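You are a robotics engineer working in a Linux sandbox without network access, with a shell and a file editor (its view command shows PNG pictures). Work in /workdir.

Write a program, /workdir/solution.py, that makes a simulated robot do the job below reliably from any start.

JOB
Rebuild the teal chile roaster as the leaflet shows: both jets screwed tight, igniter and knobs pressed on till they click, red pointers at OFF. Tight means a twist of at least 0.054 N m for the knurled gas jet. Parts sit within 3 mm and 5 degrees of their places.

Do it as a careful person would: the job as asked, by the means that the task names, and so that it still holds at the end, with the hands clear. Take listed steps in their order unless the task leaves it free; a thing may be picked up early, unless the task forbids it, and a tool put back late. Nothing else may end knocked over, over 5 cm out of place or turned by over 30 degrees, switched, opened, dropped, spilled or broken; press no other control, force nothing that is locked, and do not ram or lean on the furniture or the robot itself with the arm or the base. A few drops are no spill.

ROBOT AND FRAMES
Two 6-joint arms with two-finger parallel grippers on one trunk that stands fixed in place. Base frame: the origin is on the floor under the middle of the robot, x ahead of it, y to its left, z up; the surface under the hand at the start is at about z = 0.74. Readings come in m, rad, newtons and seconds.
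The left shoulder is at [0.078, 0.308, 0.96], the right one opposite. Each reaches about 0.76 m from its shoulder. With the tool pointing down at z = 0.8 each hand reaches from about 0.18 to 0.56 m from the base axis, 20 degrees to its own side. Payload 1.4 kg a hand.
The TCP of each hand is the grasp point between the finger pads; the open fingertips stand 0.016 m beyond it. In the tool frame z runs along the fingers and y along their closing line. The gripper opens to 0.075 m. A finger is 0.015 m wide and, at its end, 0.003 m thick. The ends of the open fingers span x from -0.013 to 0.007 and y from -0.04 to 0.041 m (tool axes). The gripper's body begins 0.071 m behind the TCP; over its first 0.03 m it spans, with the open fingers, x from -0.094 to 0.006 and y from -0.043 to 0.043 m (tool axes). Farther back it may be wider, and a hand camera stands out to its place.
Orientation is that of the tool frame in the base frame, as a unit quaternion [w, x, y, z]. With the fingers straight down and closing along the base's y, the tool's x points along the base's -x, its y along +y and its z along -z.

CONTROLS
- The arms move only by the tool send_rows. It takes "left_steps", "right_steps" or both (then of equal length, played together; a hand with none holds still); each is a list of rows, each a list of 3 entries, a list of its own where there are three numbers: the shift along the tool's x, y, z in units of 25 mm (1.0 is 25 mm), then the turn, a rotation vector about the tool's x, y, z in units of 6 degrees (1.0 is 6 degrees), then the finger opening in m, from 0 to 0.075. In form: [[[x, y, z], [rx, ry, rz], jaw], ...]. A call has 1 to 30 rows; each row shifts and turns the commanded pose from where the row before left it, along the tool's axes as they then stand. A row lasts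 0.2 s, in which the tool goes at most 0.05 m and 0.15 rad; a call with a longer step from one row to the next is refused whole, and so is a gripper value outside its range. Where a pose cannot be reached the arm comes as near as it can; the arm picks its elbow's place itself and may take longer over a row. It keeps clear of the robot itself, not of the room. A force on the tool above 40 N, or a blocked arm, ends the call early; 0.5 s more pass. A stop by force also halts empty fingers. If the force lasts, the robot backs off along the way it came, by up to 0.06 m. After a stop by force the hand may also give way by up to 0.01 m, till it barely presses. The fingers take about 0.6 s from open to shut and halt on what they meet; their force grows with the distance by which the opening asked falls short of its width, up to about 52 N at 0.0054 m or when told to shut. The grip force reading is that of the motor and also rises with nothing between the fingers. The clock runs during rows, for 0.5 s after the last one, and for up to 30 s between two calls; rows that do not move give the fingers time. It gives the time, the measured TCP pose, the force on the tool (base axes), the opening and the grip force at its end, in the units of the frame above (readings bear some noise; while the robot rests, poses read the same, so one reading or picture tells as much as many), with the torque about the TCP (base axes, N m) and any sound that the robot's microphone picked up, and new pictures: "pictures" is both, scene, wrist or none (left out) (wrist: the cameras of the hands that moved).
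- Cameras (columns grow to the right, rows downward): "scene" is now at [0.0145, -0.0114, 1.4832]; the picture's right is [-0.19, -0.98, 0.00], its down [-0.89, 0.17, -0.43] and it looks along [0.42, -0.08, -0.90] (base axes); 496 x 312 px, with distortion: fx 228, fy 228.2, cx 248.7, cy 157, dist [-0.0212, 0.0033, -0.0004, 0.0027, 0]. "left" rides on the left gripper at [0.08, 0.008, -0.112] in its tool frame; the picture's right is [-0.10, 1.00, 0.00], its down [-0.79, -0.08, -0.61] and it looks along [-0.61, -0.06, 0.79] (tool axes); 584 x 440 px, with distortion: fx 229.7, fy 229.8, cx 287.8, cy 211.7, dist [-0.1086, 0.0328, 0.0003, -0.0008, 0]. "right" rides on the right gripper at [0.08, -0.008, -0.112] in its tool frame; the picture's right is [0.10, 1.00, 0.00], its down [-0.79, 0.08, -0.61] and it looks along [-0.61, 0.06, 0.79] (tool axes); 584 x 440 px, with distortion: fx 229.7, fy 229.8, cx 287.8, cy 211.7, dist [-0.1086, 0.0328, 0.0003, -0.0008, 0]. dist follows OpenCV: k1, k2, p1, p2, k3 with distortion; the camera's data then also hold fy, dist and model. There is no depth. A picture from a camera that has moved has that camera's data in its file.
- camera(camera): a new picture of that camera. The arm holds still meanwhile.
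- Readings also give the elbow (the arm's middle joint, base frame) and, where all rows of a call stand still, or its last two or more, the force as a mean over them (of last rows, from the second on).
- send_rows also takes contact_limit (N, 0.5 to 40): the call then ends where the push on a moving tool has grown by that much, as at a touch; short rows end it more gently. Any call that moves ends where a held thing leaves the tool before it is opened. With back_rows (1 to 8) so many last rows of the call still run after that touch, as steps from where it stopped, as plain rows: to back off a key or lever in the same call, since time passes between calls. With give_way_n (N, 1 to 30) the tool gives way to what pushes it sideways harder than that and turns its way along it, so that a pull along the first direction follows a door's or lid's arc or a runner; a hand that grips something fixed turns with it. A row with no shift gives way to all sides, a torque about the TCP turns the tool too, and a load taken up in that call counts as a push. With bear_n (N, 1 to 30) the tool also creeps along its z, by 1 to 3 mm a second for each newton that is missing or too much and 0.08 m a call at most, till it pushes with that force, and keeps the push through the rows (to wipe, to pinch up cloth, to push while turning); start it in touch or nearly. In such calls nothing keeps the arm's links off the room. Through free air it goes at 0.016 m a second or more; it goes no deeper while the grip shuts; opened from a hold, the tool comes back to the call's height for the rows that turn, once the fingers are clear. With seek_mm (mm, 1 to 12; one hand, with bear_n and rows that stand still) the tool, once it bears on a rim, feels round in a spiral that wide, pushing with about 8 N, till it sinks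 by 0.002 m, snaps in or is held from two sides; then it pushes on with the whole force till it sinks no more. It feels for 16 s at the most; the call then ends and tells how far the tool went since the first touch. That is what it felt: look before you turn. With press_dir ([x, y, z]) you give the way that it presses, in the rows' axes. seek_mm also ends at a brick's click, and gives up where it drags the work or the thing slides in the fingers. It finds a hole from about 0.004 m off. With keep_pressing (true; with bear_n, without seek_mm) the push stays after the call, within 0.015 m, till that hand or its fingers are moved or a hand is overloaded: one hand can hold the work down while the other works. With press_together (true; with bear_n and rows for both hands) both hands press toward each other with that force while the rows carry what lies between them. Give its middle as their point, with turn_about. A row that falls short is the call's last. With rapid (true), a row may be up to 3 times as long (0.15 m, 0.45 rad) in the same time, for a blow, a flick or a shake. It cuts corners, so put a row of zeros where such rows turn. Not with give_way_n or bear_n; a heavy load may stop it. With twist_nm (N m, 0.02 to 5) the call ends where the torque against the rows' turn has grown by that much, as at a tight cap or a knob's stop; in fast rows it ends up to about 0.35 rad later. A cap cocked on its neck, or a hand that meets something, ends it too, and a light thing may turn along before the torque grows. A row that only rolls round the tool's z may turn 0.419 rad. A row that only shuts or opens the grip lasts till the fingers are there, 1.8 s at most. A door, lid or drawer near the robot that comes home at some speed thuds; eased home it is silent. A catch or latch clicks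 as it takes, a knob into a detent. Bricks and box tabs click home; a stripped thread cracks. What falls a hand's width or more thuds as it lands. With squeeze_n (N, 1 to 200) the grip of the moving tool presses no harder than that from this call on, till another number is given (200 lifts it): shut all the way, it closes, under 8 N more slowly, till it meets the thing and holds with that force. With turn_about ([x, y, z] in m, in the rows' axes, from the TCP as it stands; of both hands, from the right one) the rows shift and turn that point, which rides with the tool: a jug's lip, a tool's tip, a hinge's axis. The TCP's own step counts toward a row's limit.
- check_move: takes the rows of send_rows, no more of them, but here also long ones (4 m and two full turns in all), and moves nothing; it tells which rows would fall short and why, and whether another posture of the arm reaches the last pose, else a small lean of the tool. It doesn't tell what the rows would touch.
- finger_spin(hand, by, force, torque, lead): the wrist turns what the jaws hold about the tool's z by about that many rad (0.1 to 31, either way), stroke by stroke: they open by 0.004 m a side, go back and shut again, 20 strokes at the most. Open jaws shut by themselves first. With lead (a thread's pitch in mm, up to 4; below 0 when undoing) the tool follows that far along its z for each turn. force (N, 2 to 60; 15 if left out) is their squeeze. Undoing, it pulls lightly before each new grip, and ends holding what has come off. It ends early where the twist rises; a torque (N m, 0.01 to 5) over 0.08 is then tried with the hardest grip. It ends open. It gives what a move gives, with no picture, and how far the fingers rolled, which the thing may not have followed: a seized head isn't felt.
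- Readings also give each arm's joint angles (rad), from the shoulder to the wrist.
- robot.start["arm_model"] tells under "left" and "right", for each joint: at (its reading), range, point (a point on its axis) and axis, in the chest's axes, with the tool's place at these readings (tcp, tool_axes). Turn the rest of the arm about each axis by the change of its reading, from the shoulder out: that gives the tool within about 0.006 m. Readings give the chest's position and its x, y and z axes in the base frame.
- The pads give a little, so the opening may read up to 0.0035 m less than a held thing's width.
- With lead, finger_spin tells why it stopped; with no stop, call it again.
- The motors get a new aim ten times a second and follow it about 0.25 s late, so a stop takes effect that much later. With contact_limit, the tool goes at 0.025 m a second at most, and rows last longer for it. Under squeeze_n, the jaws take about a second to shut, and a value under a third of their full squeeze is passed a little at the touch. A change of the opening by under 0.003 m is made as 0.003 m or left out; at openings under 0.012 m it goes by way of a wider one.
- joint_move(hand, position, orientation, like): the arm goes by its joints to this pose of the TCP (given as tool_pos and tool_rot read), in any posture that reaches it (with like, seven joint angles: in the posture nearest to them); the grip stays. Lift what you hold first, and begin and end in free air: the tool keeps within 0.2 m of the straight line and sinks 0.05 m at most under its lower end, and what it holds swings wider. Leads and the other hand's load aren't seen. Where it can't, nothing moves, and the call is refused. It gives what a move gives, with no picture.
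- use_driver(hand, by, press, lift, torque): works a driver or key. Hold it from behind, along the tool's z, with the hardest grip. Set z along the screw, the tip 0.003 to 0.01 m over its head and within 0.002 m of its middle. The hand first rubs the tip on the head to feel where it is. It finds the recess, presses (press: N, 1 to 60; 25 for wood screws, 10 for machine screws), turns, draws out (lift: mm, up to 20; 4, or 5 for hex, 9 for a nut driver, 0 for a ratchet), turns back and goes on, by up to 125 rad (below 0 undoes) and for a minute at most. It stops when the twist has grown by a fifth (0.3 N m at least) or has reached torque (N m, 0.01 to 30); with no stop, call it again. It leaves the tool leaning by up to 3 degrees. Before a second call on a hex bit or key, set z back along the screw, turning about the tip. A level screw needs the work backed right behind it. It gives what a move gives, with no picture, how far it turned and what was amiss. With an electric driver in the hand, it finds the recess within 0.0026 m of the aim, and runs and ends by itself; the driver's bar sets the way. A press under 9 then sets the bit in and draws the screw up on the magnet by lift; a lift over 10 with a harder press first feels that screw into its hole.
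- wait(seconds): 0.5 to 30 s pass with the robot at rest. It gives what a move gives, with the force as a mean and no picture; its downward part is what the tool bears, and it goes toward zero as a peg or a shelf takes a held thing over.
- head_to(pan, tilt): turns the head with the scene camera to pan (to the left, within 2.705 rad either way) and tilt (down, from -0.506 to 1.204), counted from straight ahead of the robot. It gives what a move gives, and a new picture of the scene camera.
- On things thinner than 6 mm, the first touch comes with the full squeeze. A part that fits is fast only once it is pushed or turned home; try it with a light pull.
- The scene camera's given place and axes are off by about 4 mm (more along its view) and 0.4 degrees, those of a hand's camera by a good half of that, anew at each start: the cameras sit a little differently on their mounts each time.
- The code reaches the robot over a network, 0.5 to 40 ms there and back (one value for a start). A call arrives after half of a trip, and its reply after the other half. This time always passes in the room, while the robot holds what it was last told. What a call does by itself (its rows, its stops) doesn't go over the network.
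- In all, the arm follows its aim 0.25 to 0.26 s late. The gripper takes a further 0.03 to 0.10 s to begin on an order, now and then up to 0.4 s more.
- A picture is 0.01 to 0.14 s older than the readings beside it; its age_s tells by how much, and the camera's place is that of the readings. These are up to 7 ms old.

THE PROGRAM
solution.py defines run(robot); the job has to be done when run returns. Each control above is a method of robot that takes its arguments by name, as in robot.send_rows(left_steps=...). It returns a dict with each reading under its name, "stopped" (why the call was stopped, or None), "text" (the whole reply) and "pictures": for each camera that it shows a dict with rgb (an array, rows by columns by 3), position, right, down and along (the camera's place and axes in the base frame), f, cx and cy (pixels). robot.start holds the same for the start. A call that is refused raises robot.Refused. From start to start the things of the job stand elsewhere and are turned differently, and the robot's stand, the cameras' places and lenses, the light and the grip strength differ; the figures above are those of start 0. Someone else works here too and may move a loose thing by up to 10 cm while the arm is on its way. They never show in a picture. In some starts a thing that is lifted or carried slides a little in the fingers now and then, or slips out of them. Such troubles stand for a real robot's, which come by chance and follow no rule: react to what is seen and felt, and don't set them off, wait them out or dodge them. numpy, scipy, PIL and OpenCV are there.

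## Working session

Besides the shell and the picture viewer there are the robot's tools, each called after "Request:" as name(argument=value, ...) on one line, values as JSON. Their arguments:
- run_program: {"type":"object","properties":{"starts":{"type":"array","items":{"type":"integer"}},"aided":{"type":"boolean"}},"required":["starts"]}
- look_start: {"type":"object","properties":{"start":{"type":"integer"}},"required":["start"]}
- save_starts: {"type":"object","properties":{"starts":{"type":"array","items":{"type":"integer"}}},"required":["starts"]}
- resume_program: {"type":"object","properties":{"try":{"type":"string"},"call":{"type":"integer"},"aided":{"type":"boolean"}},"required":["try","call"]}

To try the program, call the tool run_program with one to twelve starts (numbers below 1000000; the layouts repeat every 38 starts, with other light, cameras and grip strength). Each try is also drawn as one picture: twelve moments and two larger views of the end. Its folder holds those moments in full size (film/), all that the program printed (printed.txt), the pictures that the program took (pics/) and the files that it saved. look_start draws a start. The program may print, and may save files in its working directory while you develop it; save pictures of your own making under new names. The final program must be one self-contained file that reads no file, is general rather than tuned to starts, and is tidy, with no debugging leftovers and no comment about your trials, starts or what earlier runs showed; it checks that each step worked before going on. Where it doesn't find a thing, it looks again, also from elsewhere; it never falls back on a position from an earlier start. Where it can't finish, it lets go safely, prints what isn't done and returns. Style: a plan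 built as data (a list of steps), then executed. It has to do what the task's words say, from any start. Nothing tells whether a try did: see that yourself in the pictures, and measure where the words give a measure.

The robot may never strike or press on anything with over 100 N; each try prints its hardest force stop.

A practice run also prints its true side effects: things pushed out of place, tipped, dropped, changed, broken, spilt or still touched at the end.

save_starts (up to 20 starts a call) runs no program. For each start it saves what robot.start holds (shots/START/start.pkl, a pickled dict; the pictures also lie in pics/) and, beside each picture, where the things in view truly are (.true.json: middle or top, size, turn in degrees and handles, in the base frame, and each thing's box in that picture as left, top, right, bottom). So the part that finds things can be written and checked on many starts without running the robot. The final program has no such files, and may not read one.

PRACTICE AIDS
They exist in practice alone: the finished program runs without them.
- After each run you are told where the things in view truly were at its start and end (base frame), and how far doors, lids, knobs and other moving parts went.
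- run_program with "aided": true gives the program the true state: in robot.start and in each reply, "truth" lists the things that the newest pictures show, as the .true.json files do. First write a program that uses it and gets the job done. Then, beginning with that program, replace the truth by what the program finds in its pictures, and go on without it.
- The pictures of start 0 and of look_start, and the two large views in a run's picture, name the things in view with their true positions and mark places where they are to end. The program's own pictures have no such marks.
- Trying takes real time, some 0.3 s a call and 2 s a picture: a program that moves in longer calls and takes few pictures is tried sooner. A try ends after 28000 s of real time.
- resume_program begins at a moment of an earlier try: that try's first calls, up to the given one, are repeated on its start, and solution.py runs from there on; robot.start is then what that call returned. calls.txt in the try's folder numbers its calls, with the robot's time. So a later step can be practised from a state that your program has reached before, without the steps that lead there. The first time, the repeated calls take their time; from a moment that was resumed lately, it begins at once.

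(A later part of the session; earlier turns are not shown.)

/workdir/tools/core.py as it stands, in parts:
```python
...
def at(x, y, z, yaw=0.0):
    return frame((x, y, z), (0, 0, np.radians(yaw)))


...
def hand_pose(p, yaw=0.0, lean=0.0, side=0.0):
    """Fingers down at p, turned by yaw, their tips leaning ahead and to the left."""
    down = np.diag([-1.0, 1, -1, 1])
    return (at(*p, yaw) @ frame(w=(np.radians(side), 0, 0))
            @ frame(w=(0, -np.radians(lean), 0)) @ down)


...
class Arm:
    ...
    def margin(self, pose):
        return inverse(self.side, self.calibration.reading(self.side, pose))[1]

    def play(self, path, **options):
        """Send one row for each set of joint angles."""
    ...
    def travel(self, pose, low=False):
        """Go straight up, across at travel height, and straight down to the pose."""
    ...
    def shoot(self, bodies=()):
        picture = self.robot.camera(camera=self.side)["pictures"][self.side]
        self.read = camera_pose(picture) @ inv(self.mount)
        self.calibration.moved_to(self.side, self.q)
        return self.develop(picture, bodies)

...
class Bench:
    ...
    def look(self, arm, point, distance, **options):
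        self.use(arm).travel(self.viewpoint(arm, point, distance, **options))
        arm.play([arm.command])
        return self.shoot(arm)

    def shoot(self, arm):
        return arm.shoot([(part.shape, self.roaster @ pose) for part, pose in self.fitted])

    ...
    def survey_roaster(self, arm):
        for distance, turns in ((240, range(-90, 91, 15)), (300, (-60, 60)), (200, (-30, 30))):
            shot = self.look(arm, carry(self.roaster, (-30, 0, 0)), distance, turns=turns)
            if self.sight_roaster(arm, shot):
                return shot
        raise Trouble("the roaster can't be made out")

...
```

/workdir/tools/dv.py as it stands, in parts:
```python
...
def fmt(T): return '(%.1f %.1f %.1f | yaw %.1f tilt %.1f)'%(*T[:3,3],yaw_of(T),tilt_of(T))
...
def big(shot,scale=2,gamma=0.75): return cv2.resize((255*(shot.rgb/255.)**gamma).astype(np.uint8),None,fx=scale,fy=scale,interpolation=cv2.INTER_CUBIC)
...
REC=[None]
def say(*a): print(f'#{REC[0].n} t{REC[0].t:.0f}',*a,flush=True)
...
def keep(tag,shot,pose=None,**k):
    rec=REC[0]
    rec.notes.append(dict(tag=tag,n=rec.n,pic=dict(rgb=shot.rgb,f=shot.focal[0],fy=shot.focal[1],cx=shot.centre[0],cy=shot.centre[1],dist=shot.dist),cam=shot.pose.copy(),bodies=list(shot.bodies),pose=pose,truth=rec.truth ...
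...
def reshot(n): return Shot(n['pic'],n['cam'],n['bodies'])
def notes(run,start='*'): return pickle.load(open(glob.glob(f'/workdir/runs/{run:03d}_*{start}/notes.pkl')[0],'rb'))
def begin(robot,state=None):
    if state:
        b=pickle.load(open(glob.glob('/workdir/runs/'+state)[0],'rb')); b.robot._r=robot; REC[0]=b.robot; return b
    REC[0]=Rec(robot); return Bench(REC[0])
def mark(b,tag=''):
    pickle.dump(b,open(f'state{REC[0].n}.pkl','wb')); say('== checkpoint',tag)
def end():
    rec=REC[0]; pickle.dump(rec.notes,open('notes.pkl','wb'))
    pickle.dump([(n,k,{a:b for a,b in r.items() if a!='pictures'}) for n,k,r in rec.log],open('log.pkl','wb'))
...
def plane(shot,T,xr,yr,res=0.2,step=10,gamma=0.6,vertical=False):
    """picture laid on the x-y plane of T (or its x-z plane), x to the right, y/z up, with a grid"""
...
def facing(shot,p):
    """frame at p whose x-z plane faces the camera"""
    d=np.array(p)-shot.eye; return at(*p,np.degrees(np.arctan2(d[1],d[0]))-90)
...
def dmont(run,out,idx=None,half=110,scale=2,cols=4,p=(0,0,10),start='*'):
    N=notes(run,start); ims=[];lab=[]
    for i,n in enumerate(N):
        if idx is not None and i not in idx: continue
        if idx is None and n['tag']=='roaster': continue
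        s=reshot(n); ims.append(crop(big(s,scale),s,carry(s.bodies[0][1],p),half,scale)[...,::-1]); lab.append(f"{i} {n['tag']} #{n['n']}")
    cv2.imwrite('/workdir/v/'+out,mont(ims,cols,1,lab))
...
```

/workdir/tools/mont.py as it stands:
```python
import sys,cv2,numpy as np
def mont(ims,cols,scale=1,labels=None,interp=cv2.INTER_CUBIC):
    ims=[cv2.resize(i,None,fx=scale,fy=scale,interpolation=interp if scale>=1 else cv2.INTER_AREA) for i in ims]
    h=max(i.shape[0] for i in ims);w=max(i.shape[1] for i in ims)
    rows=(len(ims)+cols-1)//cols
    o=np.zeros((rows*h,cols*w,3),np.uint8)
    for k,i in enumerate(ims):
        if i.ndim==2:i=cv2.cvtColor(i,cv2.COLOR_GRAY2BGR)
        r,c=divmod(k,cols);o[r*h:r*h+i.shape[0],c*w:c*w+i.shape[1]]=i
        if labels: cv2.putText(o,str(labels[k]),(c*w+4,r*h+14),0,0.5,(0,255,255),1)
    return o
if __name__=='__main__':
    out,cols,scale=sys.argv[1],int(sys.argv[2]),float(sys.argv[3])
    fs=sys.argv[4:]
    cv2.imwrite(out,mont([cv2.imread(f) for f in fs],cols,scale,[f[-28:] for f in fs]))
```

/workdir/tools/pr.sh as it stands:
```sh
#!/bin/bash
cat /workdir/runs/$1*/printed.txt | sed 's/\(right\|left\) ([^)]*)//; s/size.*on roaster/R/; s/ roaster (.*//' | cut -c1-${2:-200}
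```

```bash
cd /workdir; tools/pr.sh 022 150 | head -70; python - <<'E'
import sys; sys.path.insert(0,'tools')
from dv import *
N=notes(22); idx=[i for i,n in enumerate(N) if n['tag'] not in('roaster','tight') and n['tag'] not in('push6','push12','push20')][:15]
dmont(22,'a.png',idx,half=70,scale=2.4,cols=5)
E
```

```text
#276 t462 feel sq 30 cmd 25 turned 22.4 lag 1.9 Tz 0.04 [-0.2  0.3 -0.1] w 14.0
#277 t468 total 218  err (2.0 -1.5 -1.1 | -1.0 -0.3 0.3) F [-0.7 -0.7 -0.3] Fk [-6.8 -5.  -0.7] Tz 0.07 w 14.0 g 27.4
#278 t468    truth knurled gas jet [349. -23. 810.] yaw 77.0 tilt 0 z [0.802, 0.818] R [ -1.4 -21.5  10. ]
#283 t481 feel sq 30 cmd 25 turned 28.7 lag 0.0 Tz -0.04 [ 0.4 -0.2 -0. ] w 13.4
#284 t488 total 436  err (0.7 0.5 -1.1 | -0.4 -0.2 -0.1) F [-0.3 -0.7  0.3] Fk [-2.4 -2.6  0.1] Tz 0.07 w 13.2 g 27.0
#285 t488    truth knurled gas jet [349. -23. 810.] yaw -132.0 tilt 0 z [0.802, 0.817] R [ -1.4 -21.5  10. ]
#290 t500 feel sq 30 cmd 25 turned 18.4 lag 1.3 Tz 0.03 [-1.7  1.   0.4] w 13.2
#291 t507 total 654  err (0.8 0.7 -3.1 | -0.3 -0.3 0.1) F [2.3 1.8 0.5] Fk [-1.8 -2.1  1.3] Tz 0.09 w 13.2 g 25.6
#292 t507    truth knurled gas jet [349. -23. 809.] yaw 5.0 tilt 0 z [0.801, 0.817] R [ -1.4 -21.5   9. ]
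#297 t520 feel sq 30 cmd 25 turned 26.2 lag 0.2 Tz 0.04 [ 0.  -0.2 -0. ] w 13.4
#298 t526 total 872  err (0.8 0.7 -1.3 | -0.3 -0.3 0.2) F [ 2.8  2.2 -0.2] Fk [-2.5 -2.5  0.3] Tz 0.02 w 13.2 g 25.2
#299 t526    truth knurled gas jet [349. -23. 808.] yaw 142.0 tilt 0 z [0.801, 0.816] R [ -1.4 -21.5   8. ]
#305 t541 feel sq 30 cmd 25 turned 18.5 lag 5.7 Tz 0.05 [-0.4  0.3 -0.1] w 13.700000000000001
#306 t548 total 1090  err (0.6 1.5 -2.1 | 0.1 -0.7 1.1) F [ 6.2  5.  -0.6] Fk [2.  0.9 1.5] Tz 0.22 w 14.0 g 31.5
#307 t548    truth knurled gas jet [349. -23. 808.] yaw -67.0 tilt 0 z [0.8, 0.816] R [ -1.4 -21.5   8. ]
#313 t558 feel sq 30 cmd 25 turned 25.3 lag -2.4 Tz -0.06 [-0.  -0.6 -0.5] w 13.2
#314 t559 total 1115  err (1.3 0.5 -0.5 | -0.1 -0.4 1.3) F [ 5.7  5.  -0.3] Fk [-3.9 -2.4 -0.1] Tz 0.24 w 14.0 g 30.7
#315 t559    truth knurled gas jet [349. -23. 808.] yaw -67.0 tilt 0 z [0.8, 0.816] R [ -1.4 -21.5   8. ]
#320 t567 feel sq 30 cmd 25 turned 27.2 lag -7.1 Tz 0.01 [-0.   0.7  0.2] w 13.2
#321 t569 total 1140  err (-0.4 1.5 -0.2 | -0.0 -0.0 1.4) F [-1.4 -2.1  1.1] Fk [-4.8 -3.7 -0.4] Tz 0.24 w 14.0 g 30.6
#322 t569    truth knurled gas jet [349. -23. 808.] yaw -67.0 tilt 0 z [0.8, 0.816] R [ -1.4 -21.5   8. ]
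#327 t577 feel sq 200 cmd 10 turned 8.3 lag -0.7 Tz -0.04 [ 0.3 -0.1  0.1] w 13.2
#328 t579 feel sq 200 cmd 20 turned 19.1 lag -4.3 Tz -0.03 [-0.4  0.2  0. ] w 12.9
#329 t581 feel sq 200 cmd 30 turned 25.4 lag -0.8 Tz -0.05 [-0.1  0.3 -0. ] w 12.9
#330 t583 feel sq 200 cmd 45 turned 38.1 lag -0.6 Tz 0.08 [-0.5  0.8  0.4] w 12.9
#331 t585 feel sq 200 cmd 60 turned 50.8 lag 2.9 Tz 0.09 [-0.2  0.4  0. ] w 12.9
#332 t587 feel sq 200 cmd 90 turned 80.5 lag 4.2 Tz 0.09 [-0.2  0.1  0. ] w 12.9
#332 t587 total 1140  err (0.2 1.2 0.0 | 0.2 -0.3 -4.8) F [ 1.2 -0.1  0.7] Fk [1.7 0.8 0.3] Tz 0.09 w 12.9 g 55.6
#333 t587    truth knurled gas jet [349. -23. 808.] yaw -67.0 tilt 0 z [0.8, 0.816] R [ -1.4 -21.5   8. ]
#336 t591 == checkpoint jets done
#342 t603    truth spark igniter [ 450. -225.  769.] yaw -89.0 tilt 0 z [0.753, 0.785] R [ 113.4 -216.   -31. ]
#347 t613 at  err (-0.5 -0.2 -0.9 | -0.1 -0.0 0.1) F [-0.9 -0.8  0. ] Fk [1.6 0.3 0.2] Tz -0.03 w 31.9 g 0.1
#348 t613    truth spark igniter [ 450. -225.  769.] yaw -89.0 tilt 0 z [0.753, 0.785] R [ 113.4 -216.   -31. ]
#350 t616 lifted   F [ 2.4  1.1 -0.8] Fk [8.9 1.8 2.9] Tz 0.01 w 10.6 g 33.2
#351 t616    truth spark igniter [ 449. -224.  804.] yaw -91.0 tilt 1 z [0.788, 0.82] R [ 112.3 -215.1    4. ]
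#357 t628    truth spark igniter [276.   6. 827.] yaw -66.0 tilt 1 z [0.811, 0.844] R [-76.3   2.3  27. ]
#357 t628
#360 t632    truth spark igniter [278.   5. 826.] yaw -66.0 tilt 1 z [0.81, 0.842] R [-74.2   1.4  26. ]
#363 t637 z8  err (-0.2 0.1 10.1 | -0.0 -0.3 0.1) F [ 4.5  5.2 -0.1] Fk [ 1.1  0.8 -0.7] Tz 0.08 w 10.6 g 33.7
#364 t640 z4  err (-0.2 -0.7 5.9 | -0.0 0.0 -0.0) F [-1.7 -2.2  0.7] Fk [ 1.   1.5 -0.6] Tz 0.03 w 10.6 g 33.7
#365 t642 z0  err (-0.3 -0.3 4.1 | -0.1 -0.1 -0.2) F [-0.7 -0.8  0.9] Fk [ 0.5  0.2 -1.8] Tz 0.02 w 10.6 g 33.3
#366 t642    truth spark igniter [277.   4. 818.] yaw -66.0 tilt 1 z [0.802, 0.834] R [-75.2   0.4  18. ]
#366 t642 == checkpoint igniter in
#367 t643 push 3  err (-0.7 0.0 3.9 | -0.1 -0.1 -0.0) F [0.8 1.6 2.9] Fk [-0.6 -1.  -3.1] Tz 0.02 w 10.6 g 33.2
#368 t643    truth spark igniter [277.   4. 818.] yaw -66.0 tilt 1 z [0.802, 0.834] R [-75.2   0.4  18. ]
#369 t644 push 6  err (-0.5 -0.1 3.6 | -0.1 -0.3 -0.2) F [ 0.  -0.7  5.3] Fk [ 0.  -0.3 -5.8] Tz 0.02 w 10.6 g 33.3
#370 t644    truth spark igniter [277.   4. 818.] yaw -66.0 tilt 1 z [0.802, 0.834] R [-75.2   0.4  18. ]
#371 t645 push 9  err (-0.4 -0.1 3.3 | -0.1 -0.3 -0.3) F [1.1 0.8 9.3] Fk [-0.1 -0.4 -8.7] Tz -0.01 w 10.6 g 33.2
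#372 t645    truth spark igniter [277.   4. 818.] yaw -66.0 tilt 1 z [0.802, 0.834] R [-75.2   0.4  18. ]
#373 t646 push 12  err (-0.5 0.0 3.1 | -0.1 -0.3 -0.2) F [-0.4 -0.4 11.1] Fk [ -0.   -0.4 -11.6] Tz 0.04 w 10.6 g 33.1
#374 t646    truth spark igniter [277.   4. 818.] yaw -66.0 tilt 1 z [0.802, 0.834] R [-75.2   0.4  18. ]
   #375 t647 send_rows: heard: snap
#375 t647 push 16  err (-0.0 -0.9 2.0 | -0.1 -0.4 -0.3) F [ 1.   1.7 14.4] Fk [  2.4   3.3 -14.5] Tz 0.03 w 10.6 g 33.1
#376 t647    truth spark igniter [277.   4. 817.] yaw -66.0 tilt 1 z [0.801, 0.833] R [-75.2   0.4  17. ]
#377 t648 push 20  err (-0.3 -0.7 1.6 | -0.1 -0.4 -0.2) F [-0.9 -0.7 17.9] Fk [  2.7   3.4 -18.3] Tz 0.05 w 10.6 g 33.1
#378 t648    truth spark igniter [277.   4. 817.] yaw -66.0 tilt 1 z [0.801, 0.833] R [-75.2   0.4  17. ]
#379 t650 push 25  err (0.2 -0.9 1.0 | -0.3 -0.2 -0.3) F [-1.3 -0.5 24.8] Fk [ -0.8  -0.6 -23.8] Tz -0.01 w 10.6 g 32.9
#380 t650    truth spark igniter [277.   4. 817.] yaw -66.0 tilt 1 z [0.801, 0.833] R [-75.2   0.4  17. ]
#384 t654    truth spark igniter [277.   4. 817.] yaw -66.0 tilt 0 z [0.801, 0.833] R [-75.2   0.4  17. ]
#384 t654 == checkpoint igniter done
```

View /workdir/v/a.png

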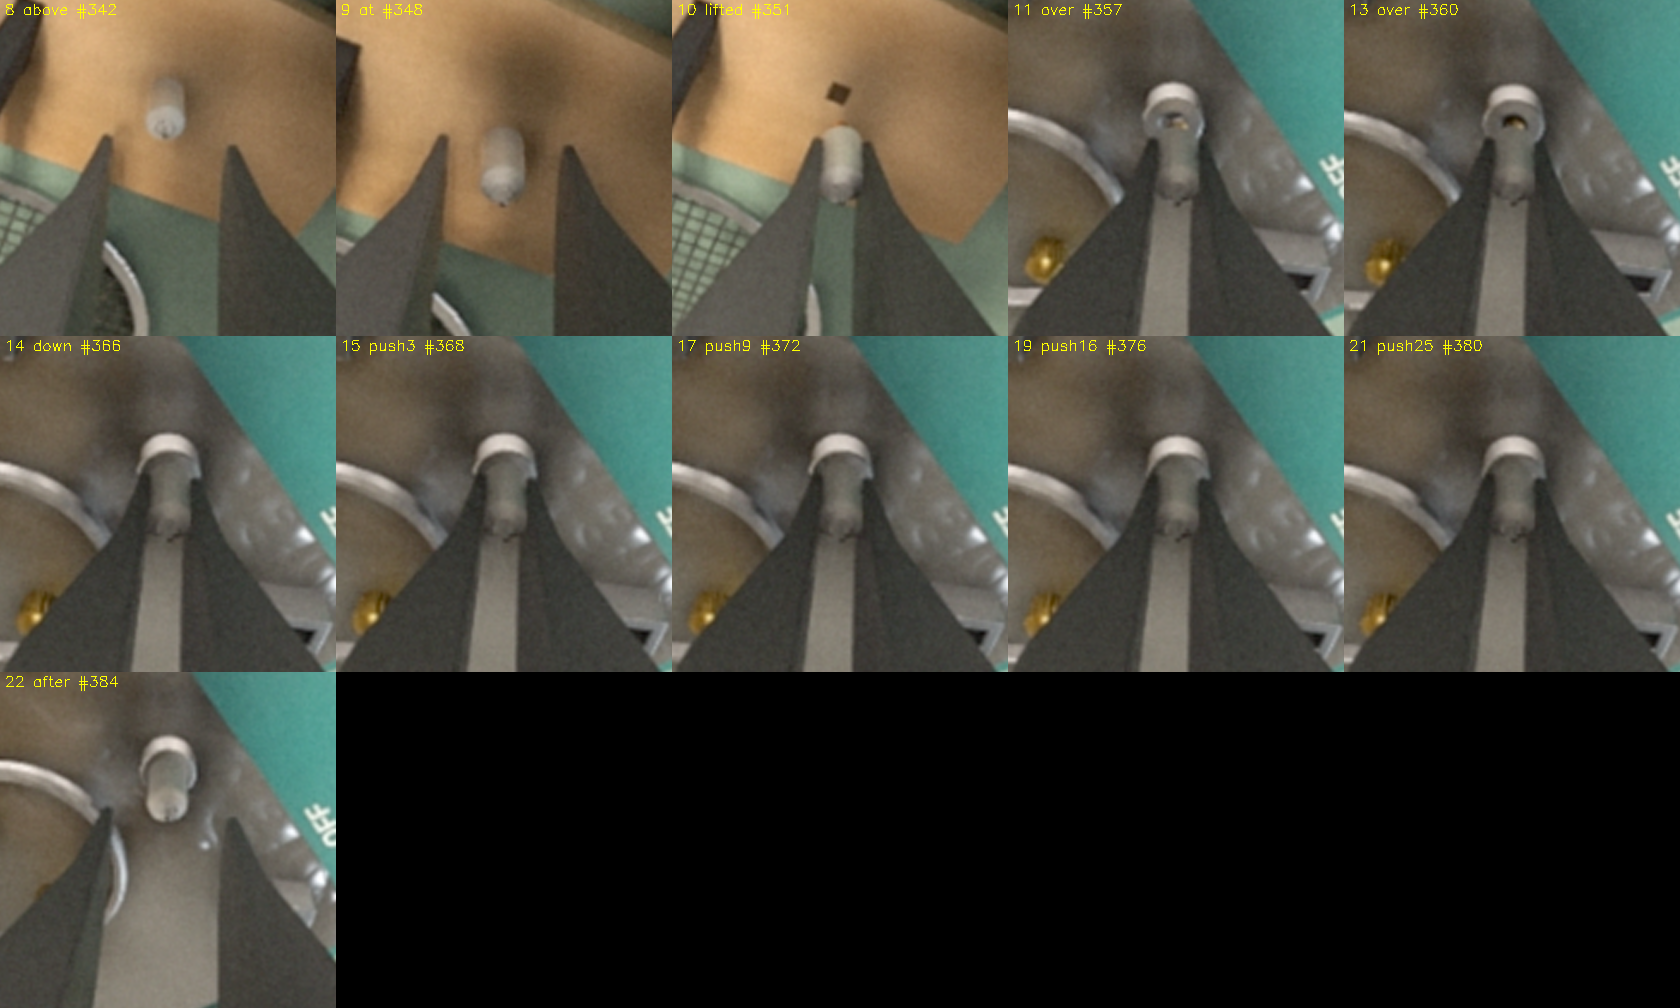

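```bash
cd /workdir; cat > solution.py <<'E'
import sys; sys.path.insert(0,'/workdir/tools')
from dv import *
def run(robot):
    b=begin(robot,'022*/state384.pkl'); L,R=b.arms; rb=REC[0]
    try:
        L.jaw=75
        b.survey_roaster(L); mark(b)
        for name,p in(('burner',(647,221,765)),('ring',(647,367,755)),('cover',(498,365,755)),('small',(530,219,755)),('knob',(421,230,760))):
            for turns in((0,),(-75,),(75,)):
                try: keep(name,b.look(L,np.array(p),170,turns=turns))
                except Trouble as t: say(name,turns,t)
        for T in(hand_pose((500,290,840),-30,45),hand_pose((430,130,860),60,40),hand_pose((370,330,850),-60,45),hand_pose((530,221,850),0,50)):
            if L.margin(T)>0: L.travel(T); L.play([L.command]); keep('low',b.shoot(L))
    finally: end()
E
```

```text
(no output)
```

Request:
resume_program(try="022_start2", call=384, aided=true)

```text
start 2: the program ran to its end; ended at 758 s after 61 calls; force stops 0; side effects: none; picture: runs/023_start2/film.png
truly, at the start (base frame, m): chile roaster middle [0.573, 0.0, 0.779], turned -90.0 degrees; burner body middle [0.647, 0.221, 0.767], turned -90.0 degrees; large flame ring middle [0.647, 0.367, 0.753], turned -90.0 degrees; large flame cover middle [0.498, 0.365, 0.752], turned -90.0 degrees; small flame ring middle [0.53, 0.183, 0.753], turned -90.0 degrees; small flame cover middle [0.53, 0.255, 0.753], turned -90.0 degrees; pan support middle [0.47, -0.274, 0.784], turned -179.0 degrees; pan support middle [0.471, -0.314, 0.784], turned -179.0 degrees; pan support middle [0.472, -0.354, 0.784], turned -179.0 degrees; pan support middle [0.472, -0.394, 0.784], turned -179.0 degrees; roasting screen middle [0.622, -0.3, 0.758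], turned -90.0 degrees; knurled gas jet middle [0.427, -0.175, 0.77], turned -89.0 degrees; knurled gas jet middle [0.473, -0.174, 0.77], turned -89.0 degrees; spark igniter middle [0.45, -0.225, 0.769], turned -89.0 degrees; gas knob middle [0.445, 0.187, 0.76], turned -65.0 degrees; gas knob middle [0.397, 0.273, 0.758], turned -73.0 degrees
truly, at the end (base frame, m): chile roaster middle [0.329, 0.0, 0.779], turned -94.0 degrees; burner body middle [0.647, 0.221, 0.767], turned -90.0 degrees; large flame ring middle [0.647, 0.367, 0.753], turned -90.0 degrees; large flame cover middle [0.498, 0.365, 0.752], turned -90.0 degrees; small flame ring middle [0.53, 0.183, 0.753], turned -90.0 degrees; small flame cover middle [0.53, 0.255, 0.753], turned -90.0 degrees; pan support middle [0.47, -0.274, 0.784], turned -179.0 degrees; pan support middle [0.471, -0.314, 0.784], turned -179.0 degrees; pan support middle [0.472, -0.354, 0.784], turned -179.0 degrees; pan support middle [0.472, -0.394, 0.784], turned -179.0 degrees; roasting screen middle [0.622, -0.3, 0.758], turned -90.0 degrees; knurled gas jet middle [0.353, 0.021, 0.808], turned -66.0 degrees; knurled gas jet middle [0.349, -0.023, 0.808], turned -67.0 degrees; spark igniter middle [0.277, 0.004, 0.817], turned -66.0 degrees; gas knob middle [0.445, 0.187, 0.76], turned -65.0 degrees; gas knob middle [0.397, 0.273, 0.758], turned -73.0 degrees
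#388 t662 roaster (349.7 -0.8 799.8 | yaw -4.2 tilt 0.2) score 0.66 n 366 (-1.8 0.8 -0.2 | -0.0 0.2 -0.2)
#388 t662 == checkpoint
```

```bash
cd /workdir; python - <<'E'
import sys; sys.path.insert(0,'tools')
from dv import *
N=notes(23); ims=[];lab=[]
for i,n in enumerate(N):
    print(i,n['tag'],fmt(n['cam']))
    if n['tag']=='roaster': continue
    ims.append(big(reshot(n),1)[:300,:,::-1]); lab.append(i)
cv2.imwrite('v/a.png',mont(ims,3,1,lab))
E
```

```text
0 roaster (280.4 46.8 1028.6 | yaw 35.8 tilt 37.9)
1 burner (491.5 240.4 935.9 | yaw 81.6 tilt 65.9)
2 burner (542.0 307.8 1013.8 | yaw 51.3 tilt 45.0)
3 burner (524.8 161.9 1017.6 | yaw 107.5 tilt 48.2)
4 ring (466.8 343.0 976.1 | yaw 94.7 tilt 61.0)
5 ring (541.5 427.8 1016.2 | yaw 58.2 tilt 43.1)
6 ring (541.1 280.2 1004.7 | yaw 122.3 tilt 47.9)
7 cover (423.1 353.8 969.3 | yaw 93.7 tilt 42.0)
8 cover (471.2 418.1 976.3 | yaw 19.9 tilt 38.2)
9 cover (491.2 306.2 978.7 | yaw 166.7 tilt 38.0)
10 small (440.1 233.7 962.2 | yaw 76.4 tilt 45.3)
11 small (520.2 277.5 971.2 | yaw -1.0 tilt 37.8)
12 small (488.6 167.2 973.1 | yaw 138.8 tilt 39.3)
13 knob (361.4 239.8 982.0 | yaw 73.2 tilt 38.1)
14 knob (412.8 288.8 982.1 | yaw -0.8 tilt 37.8)
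15 knob (393.5 177.4 981.3 | yaw 147.1 tilt 37.8)
16 low (388.7 361.3 866.9 | yaw 60.6 tilt 82.7)
17 low (354.6 23.7 899.7 | yaw 149.5 tilt 77.3)
18 low (309.7 448.5 877.2 | yaw 30.2 tilt 82.2)
19 low (395.3 229.7 865.8 | yaw 90.5 tilt 87.7)
```

View /workdir/v/a.png

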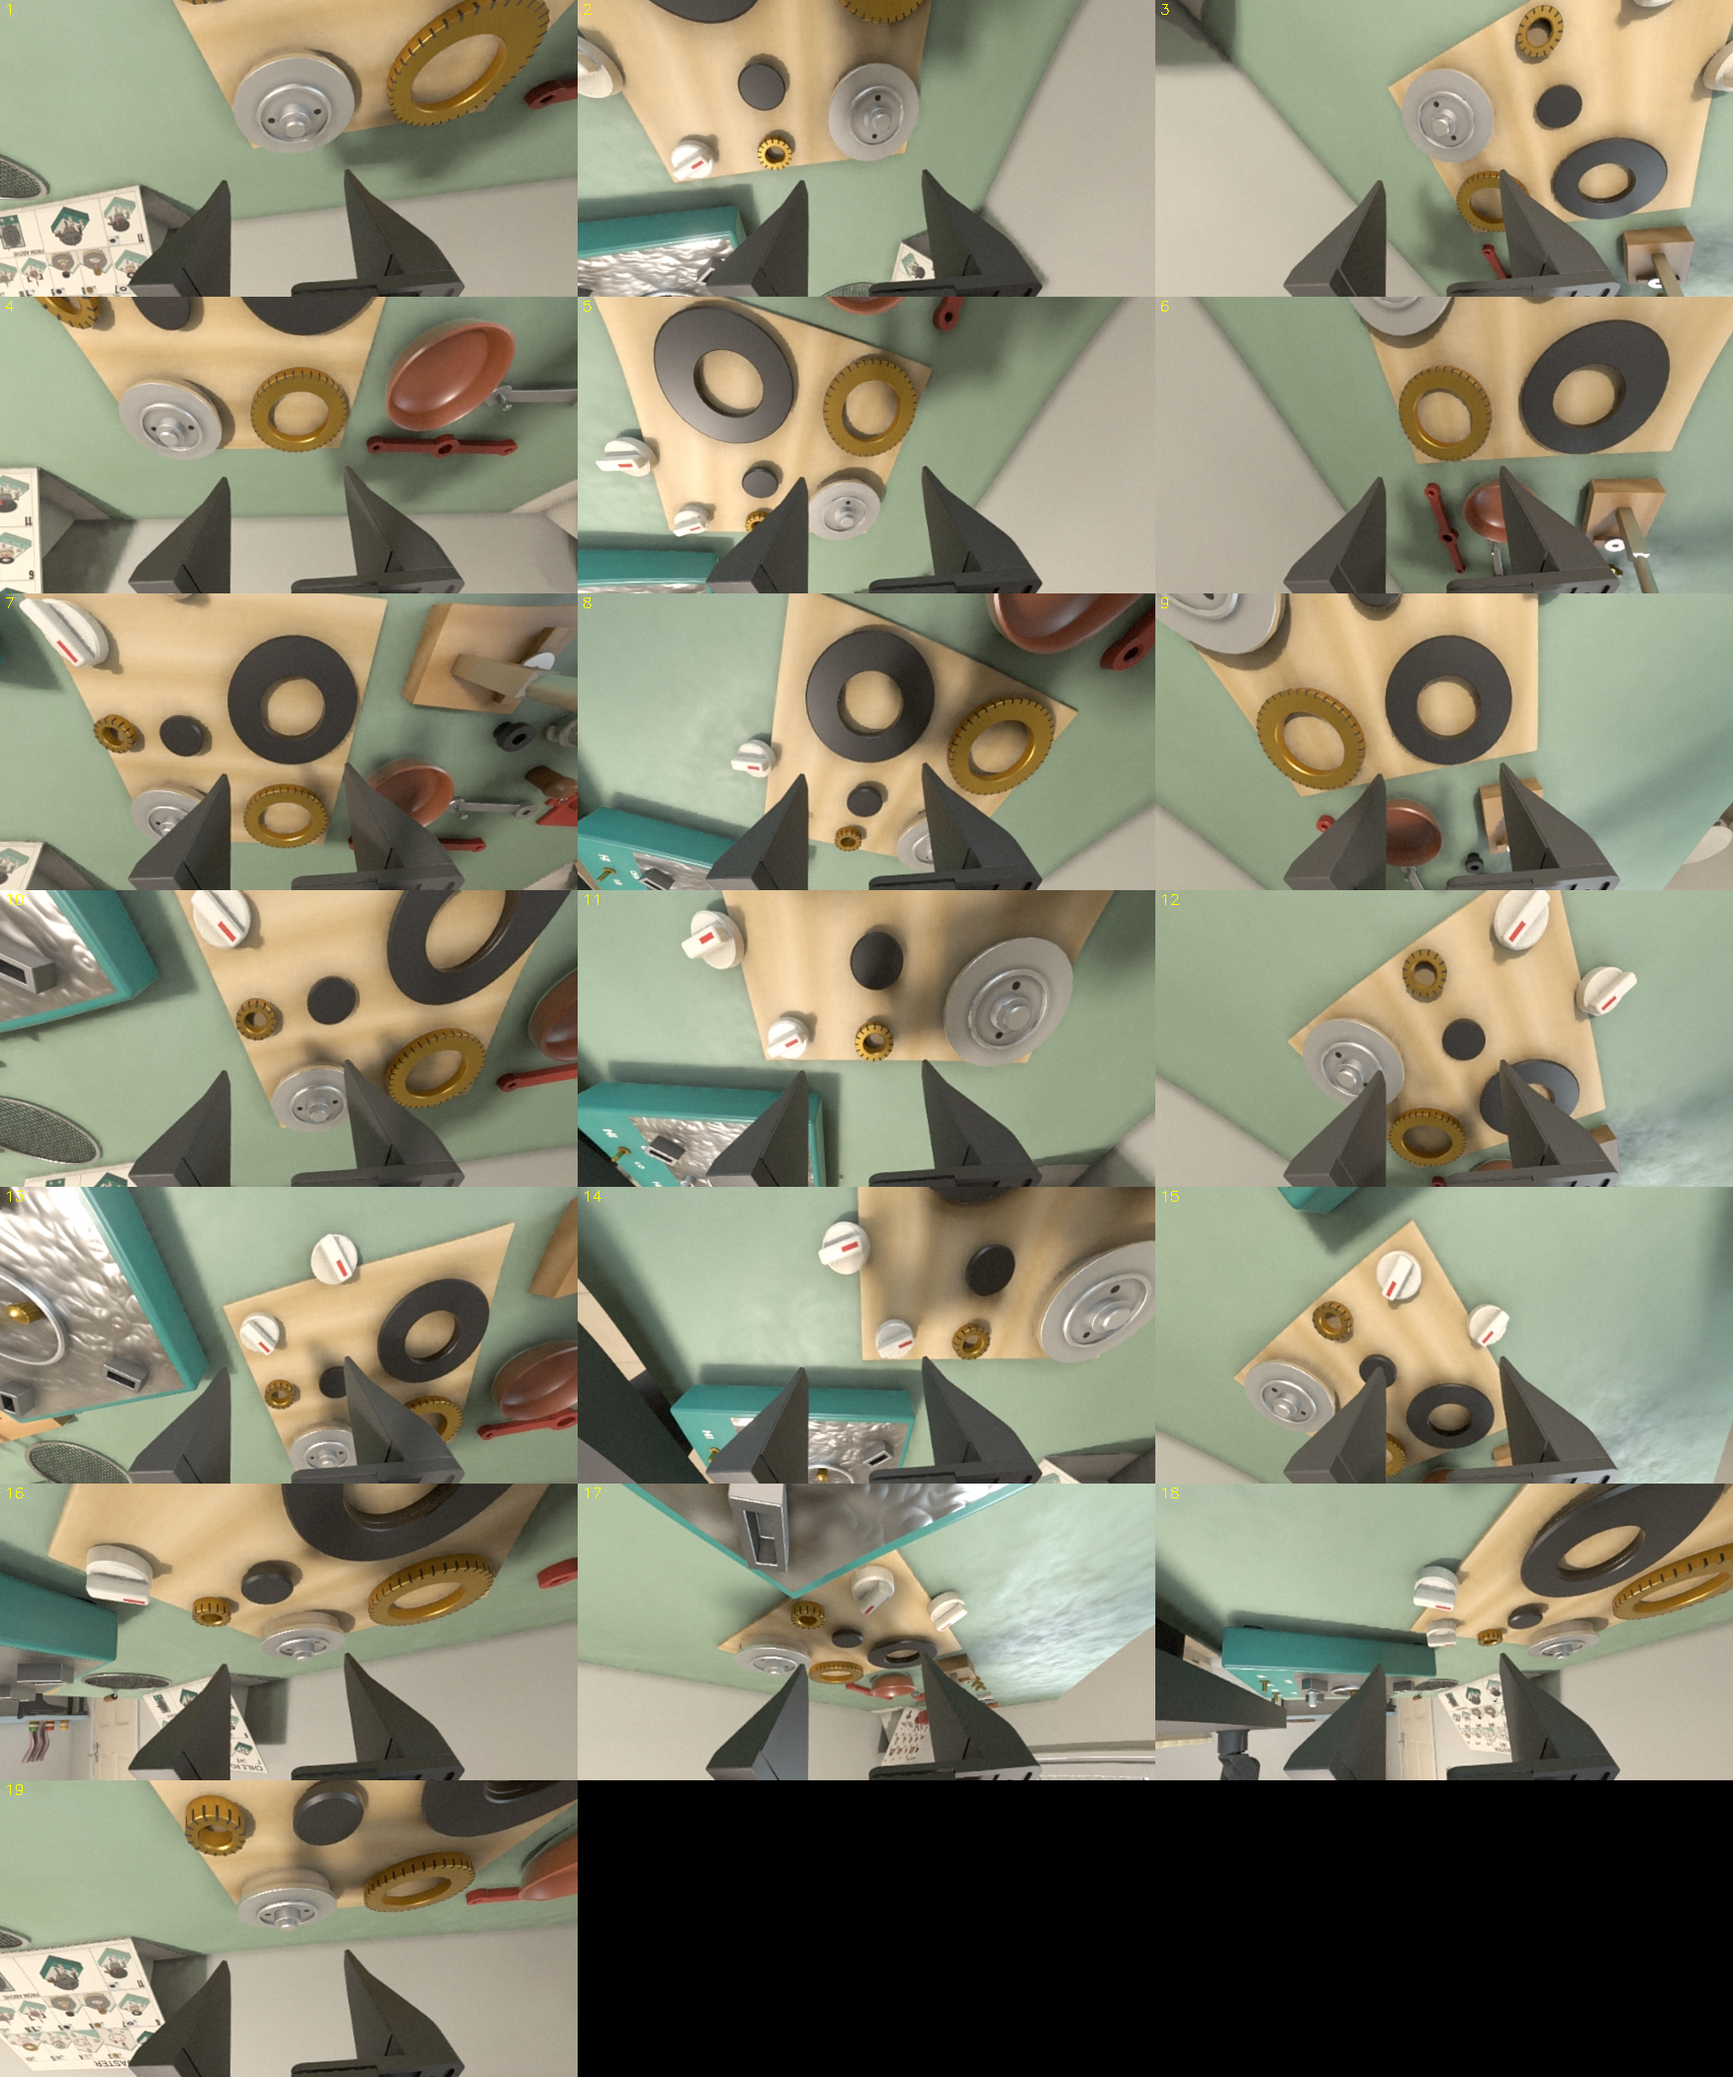

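```bash
cd /workdir; python - <<'E'
import sys; sys.path.insert(0,'tools')
from dv import *
N=notes(23); S=[reshot(n) for n in N]
def side(i,p,r,z0,z1,res): return plane(S[i],facing(S[i],p),(-r,r),(z0,z1),res,10,vertical=True)[...,::-1]
def top(i,p,r,res): return plane(S[i],at(*p),(-r,r),(-r,r),res,10)[...,::-1]
a=[side(19,(647,221,746),70,-30,70,0.165),side(16,(647,221,746),70,-30,70,0.165),side(19,(647,367,746),70,-30,50,0.165),side(16,(498,365,746),70,-50,50,0.165)]
A=mont(a,2)
bb=[side(19,(530,183,746),35,-20,40,0.165),side(19,(530,255,746),35,-20,40,0.165),side(16,(445,187,746),35,-20,40,0.165),side(17,(445,187,746),35,-20,40,0.165)]
B=mont(bb,4)
cv2.imwrite('v/a.png',np.vstack([A[:,:1696],B[:,:1696]]))
c=[top(11,(647,221,746+24),65,0.25),top(2,(647,221,746+24),65,0.25),top(1,(647,221,746+24),65,0.25),top(9,(647,367,760),65,0.25),top(8,(498,365,758),65,0.25),top(11,(530,183,760),32.5,0.125),top(11,(530,255,760),32.5,0.125),top(15,(445,187,774),32.5,0.125),top(13,(445,187,774),32.5,0.125)]
cv2.imwrite('v/b.png',mont(c,3))
E
```

```text
(no output)
```

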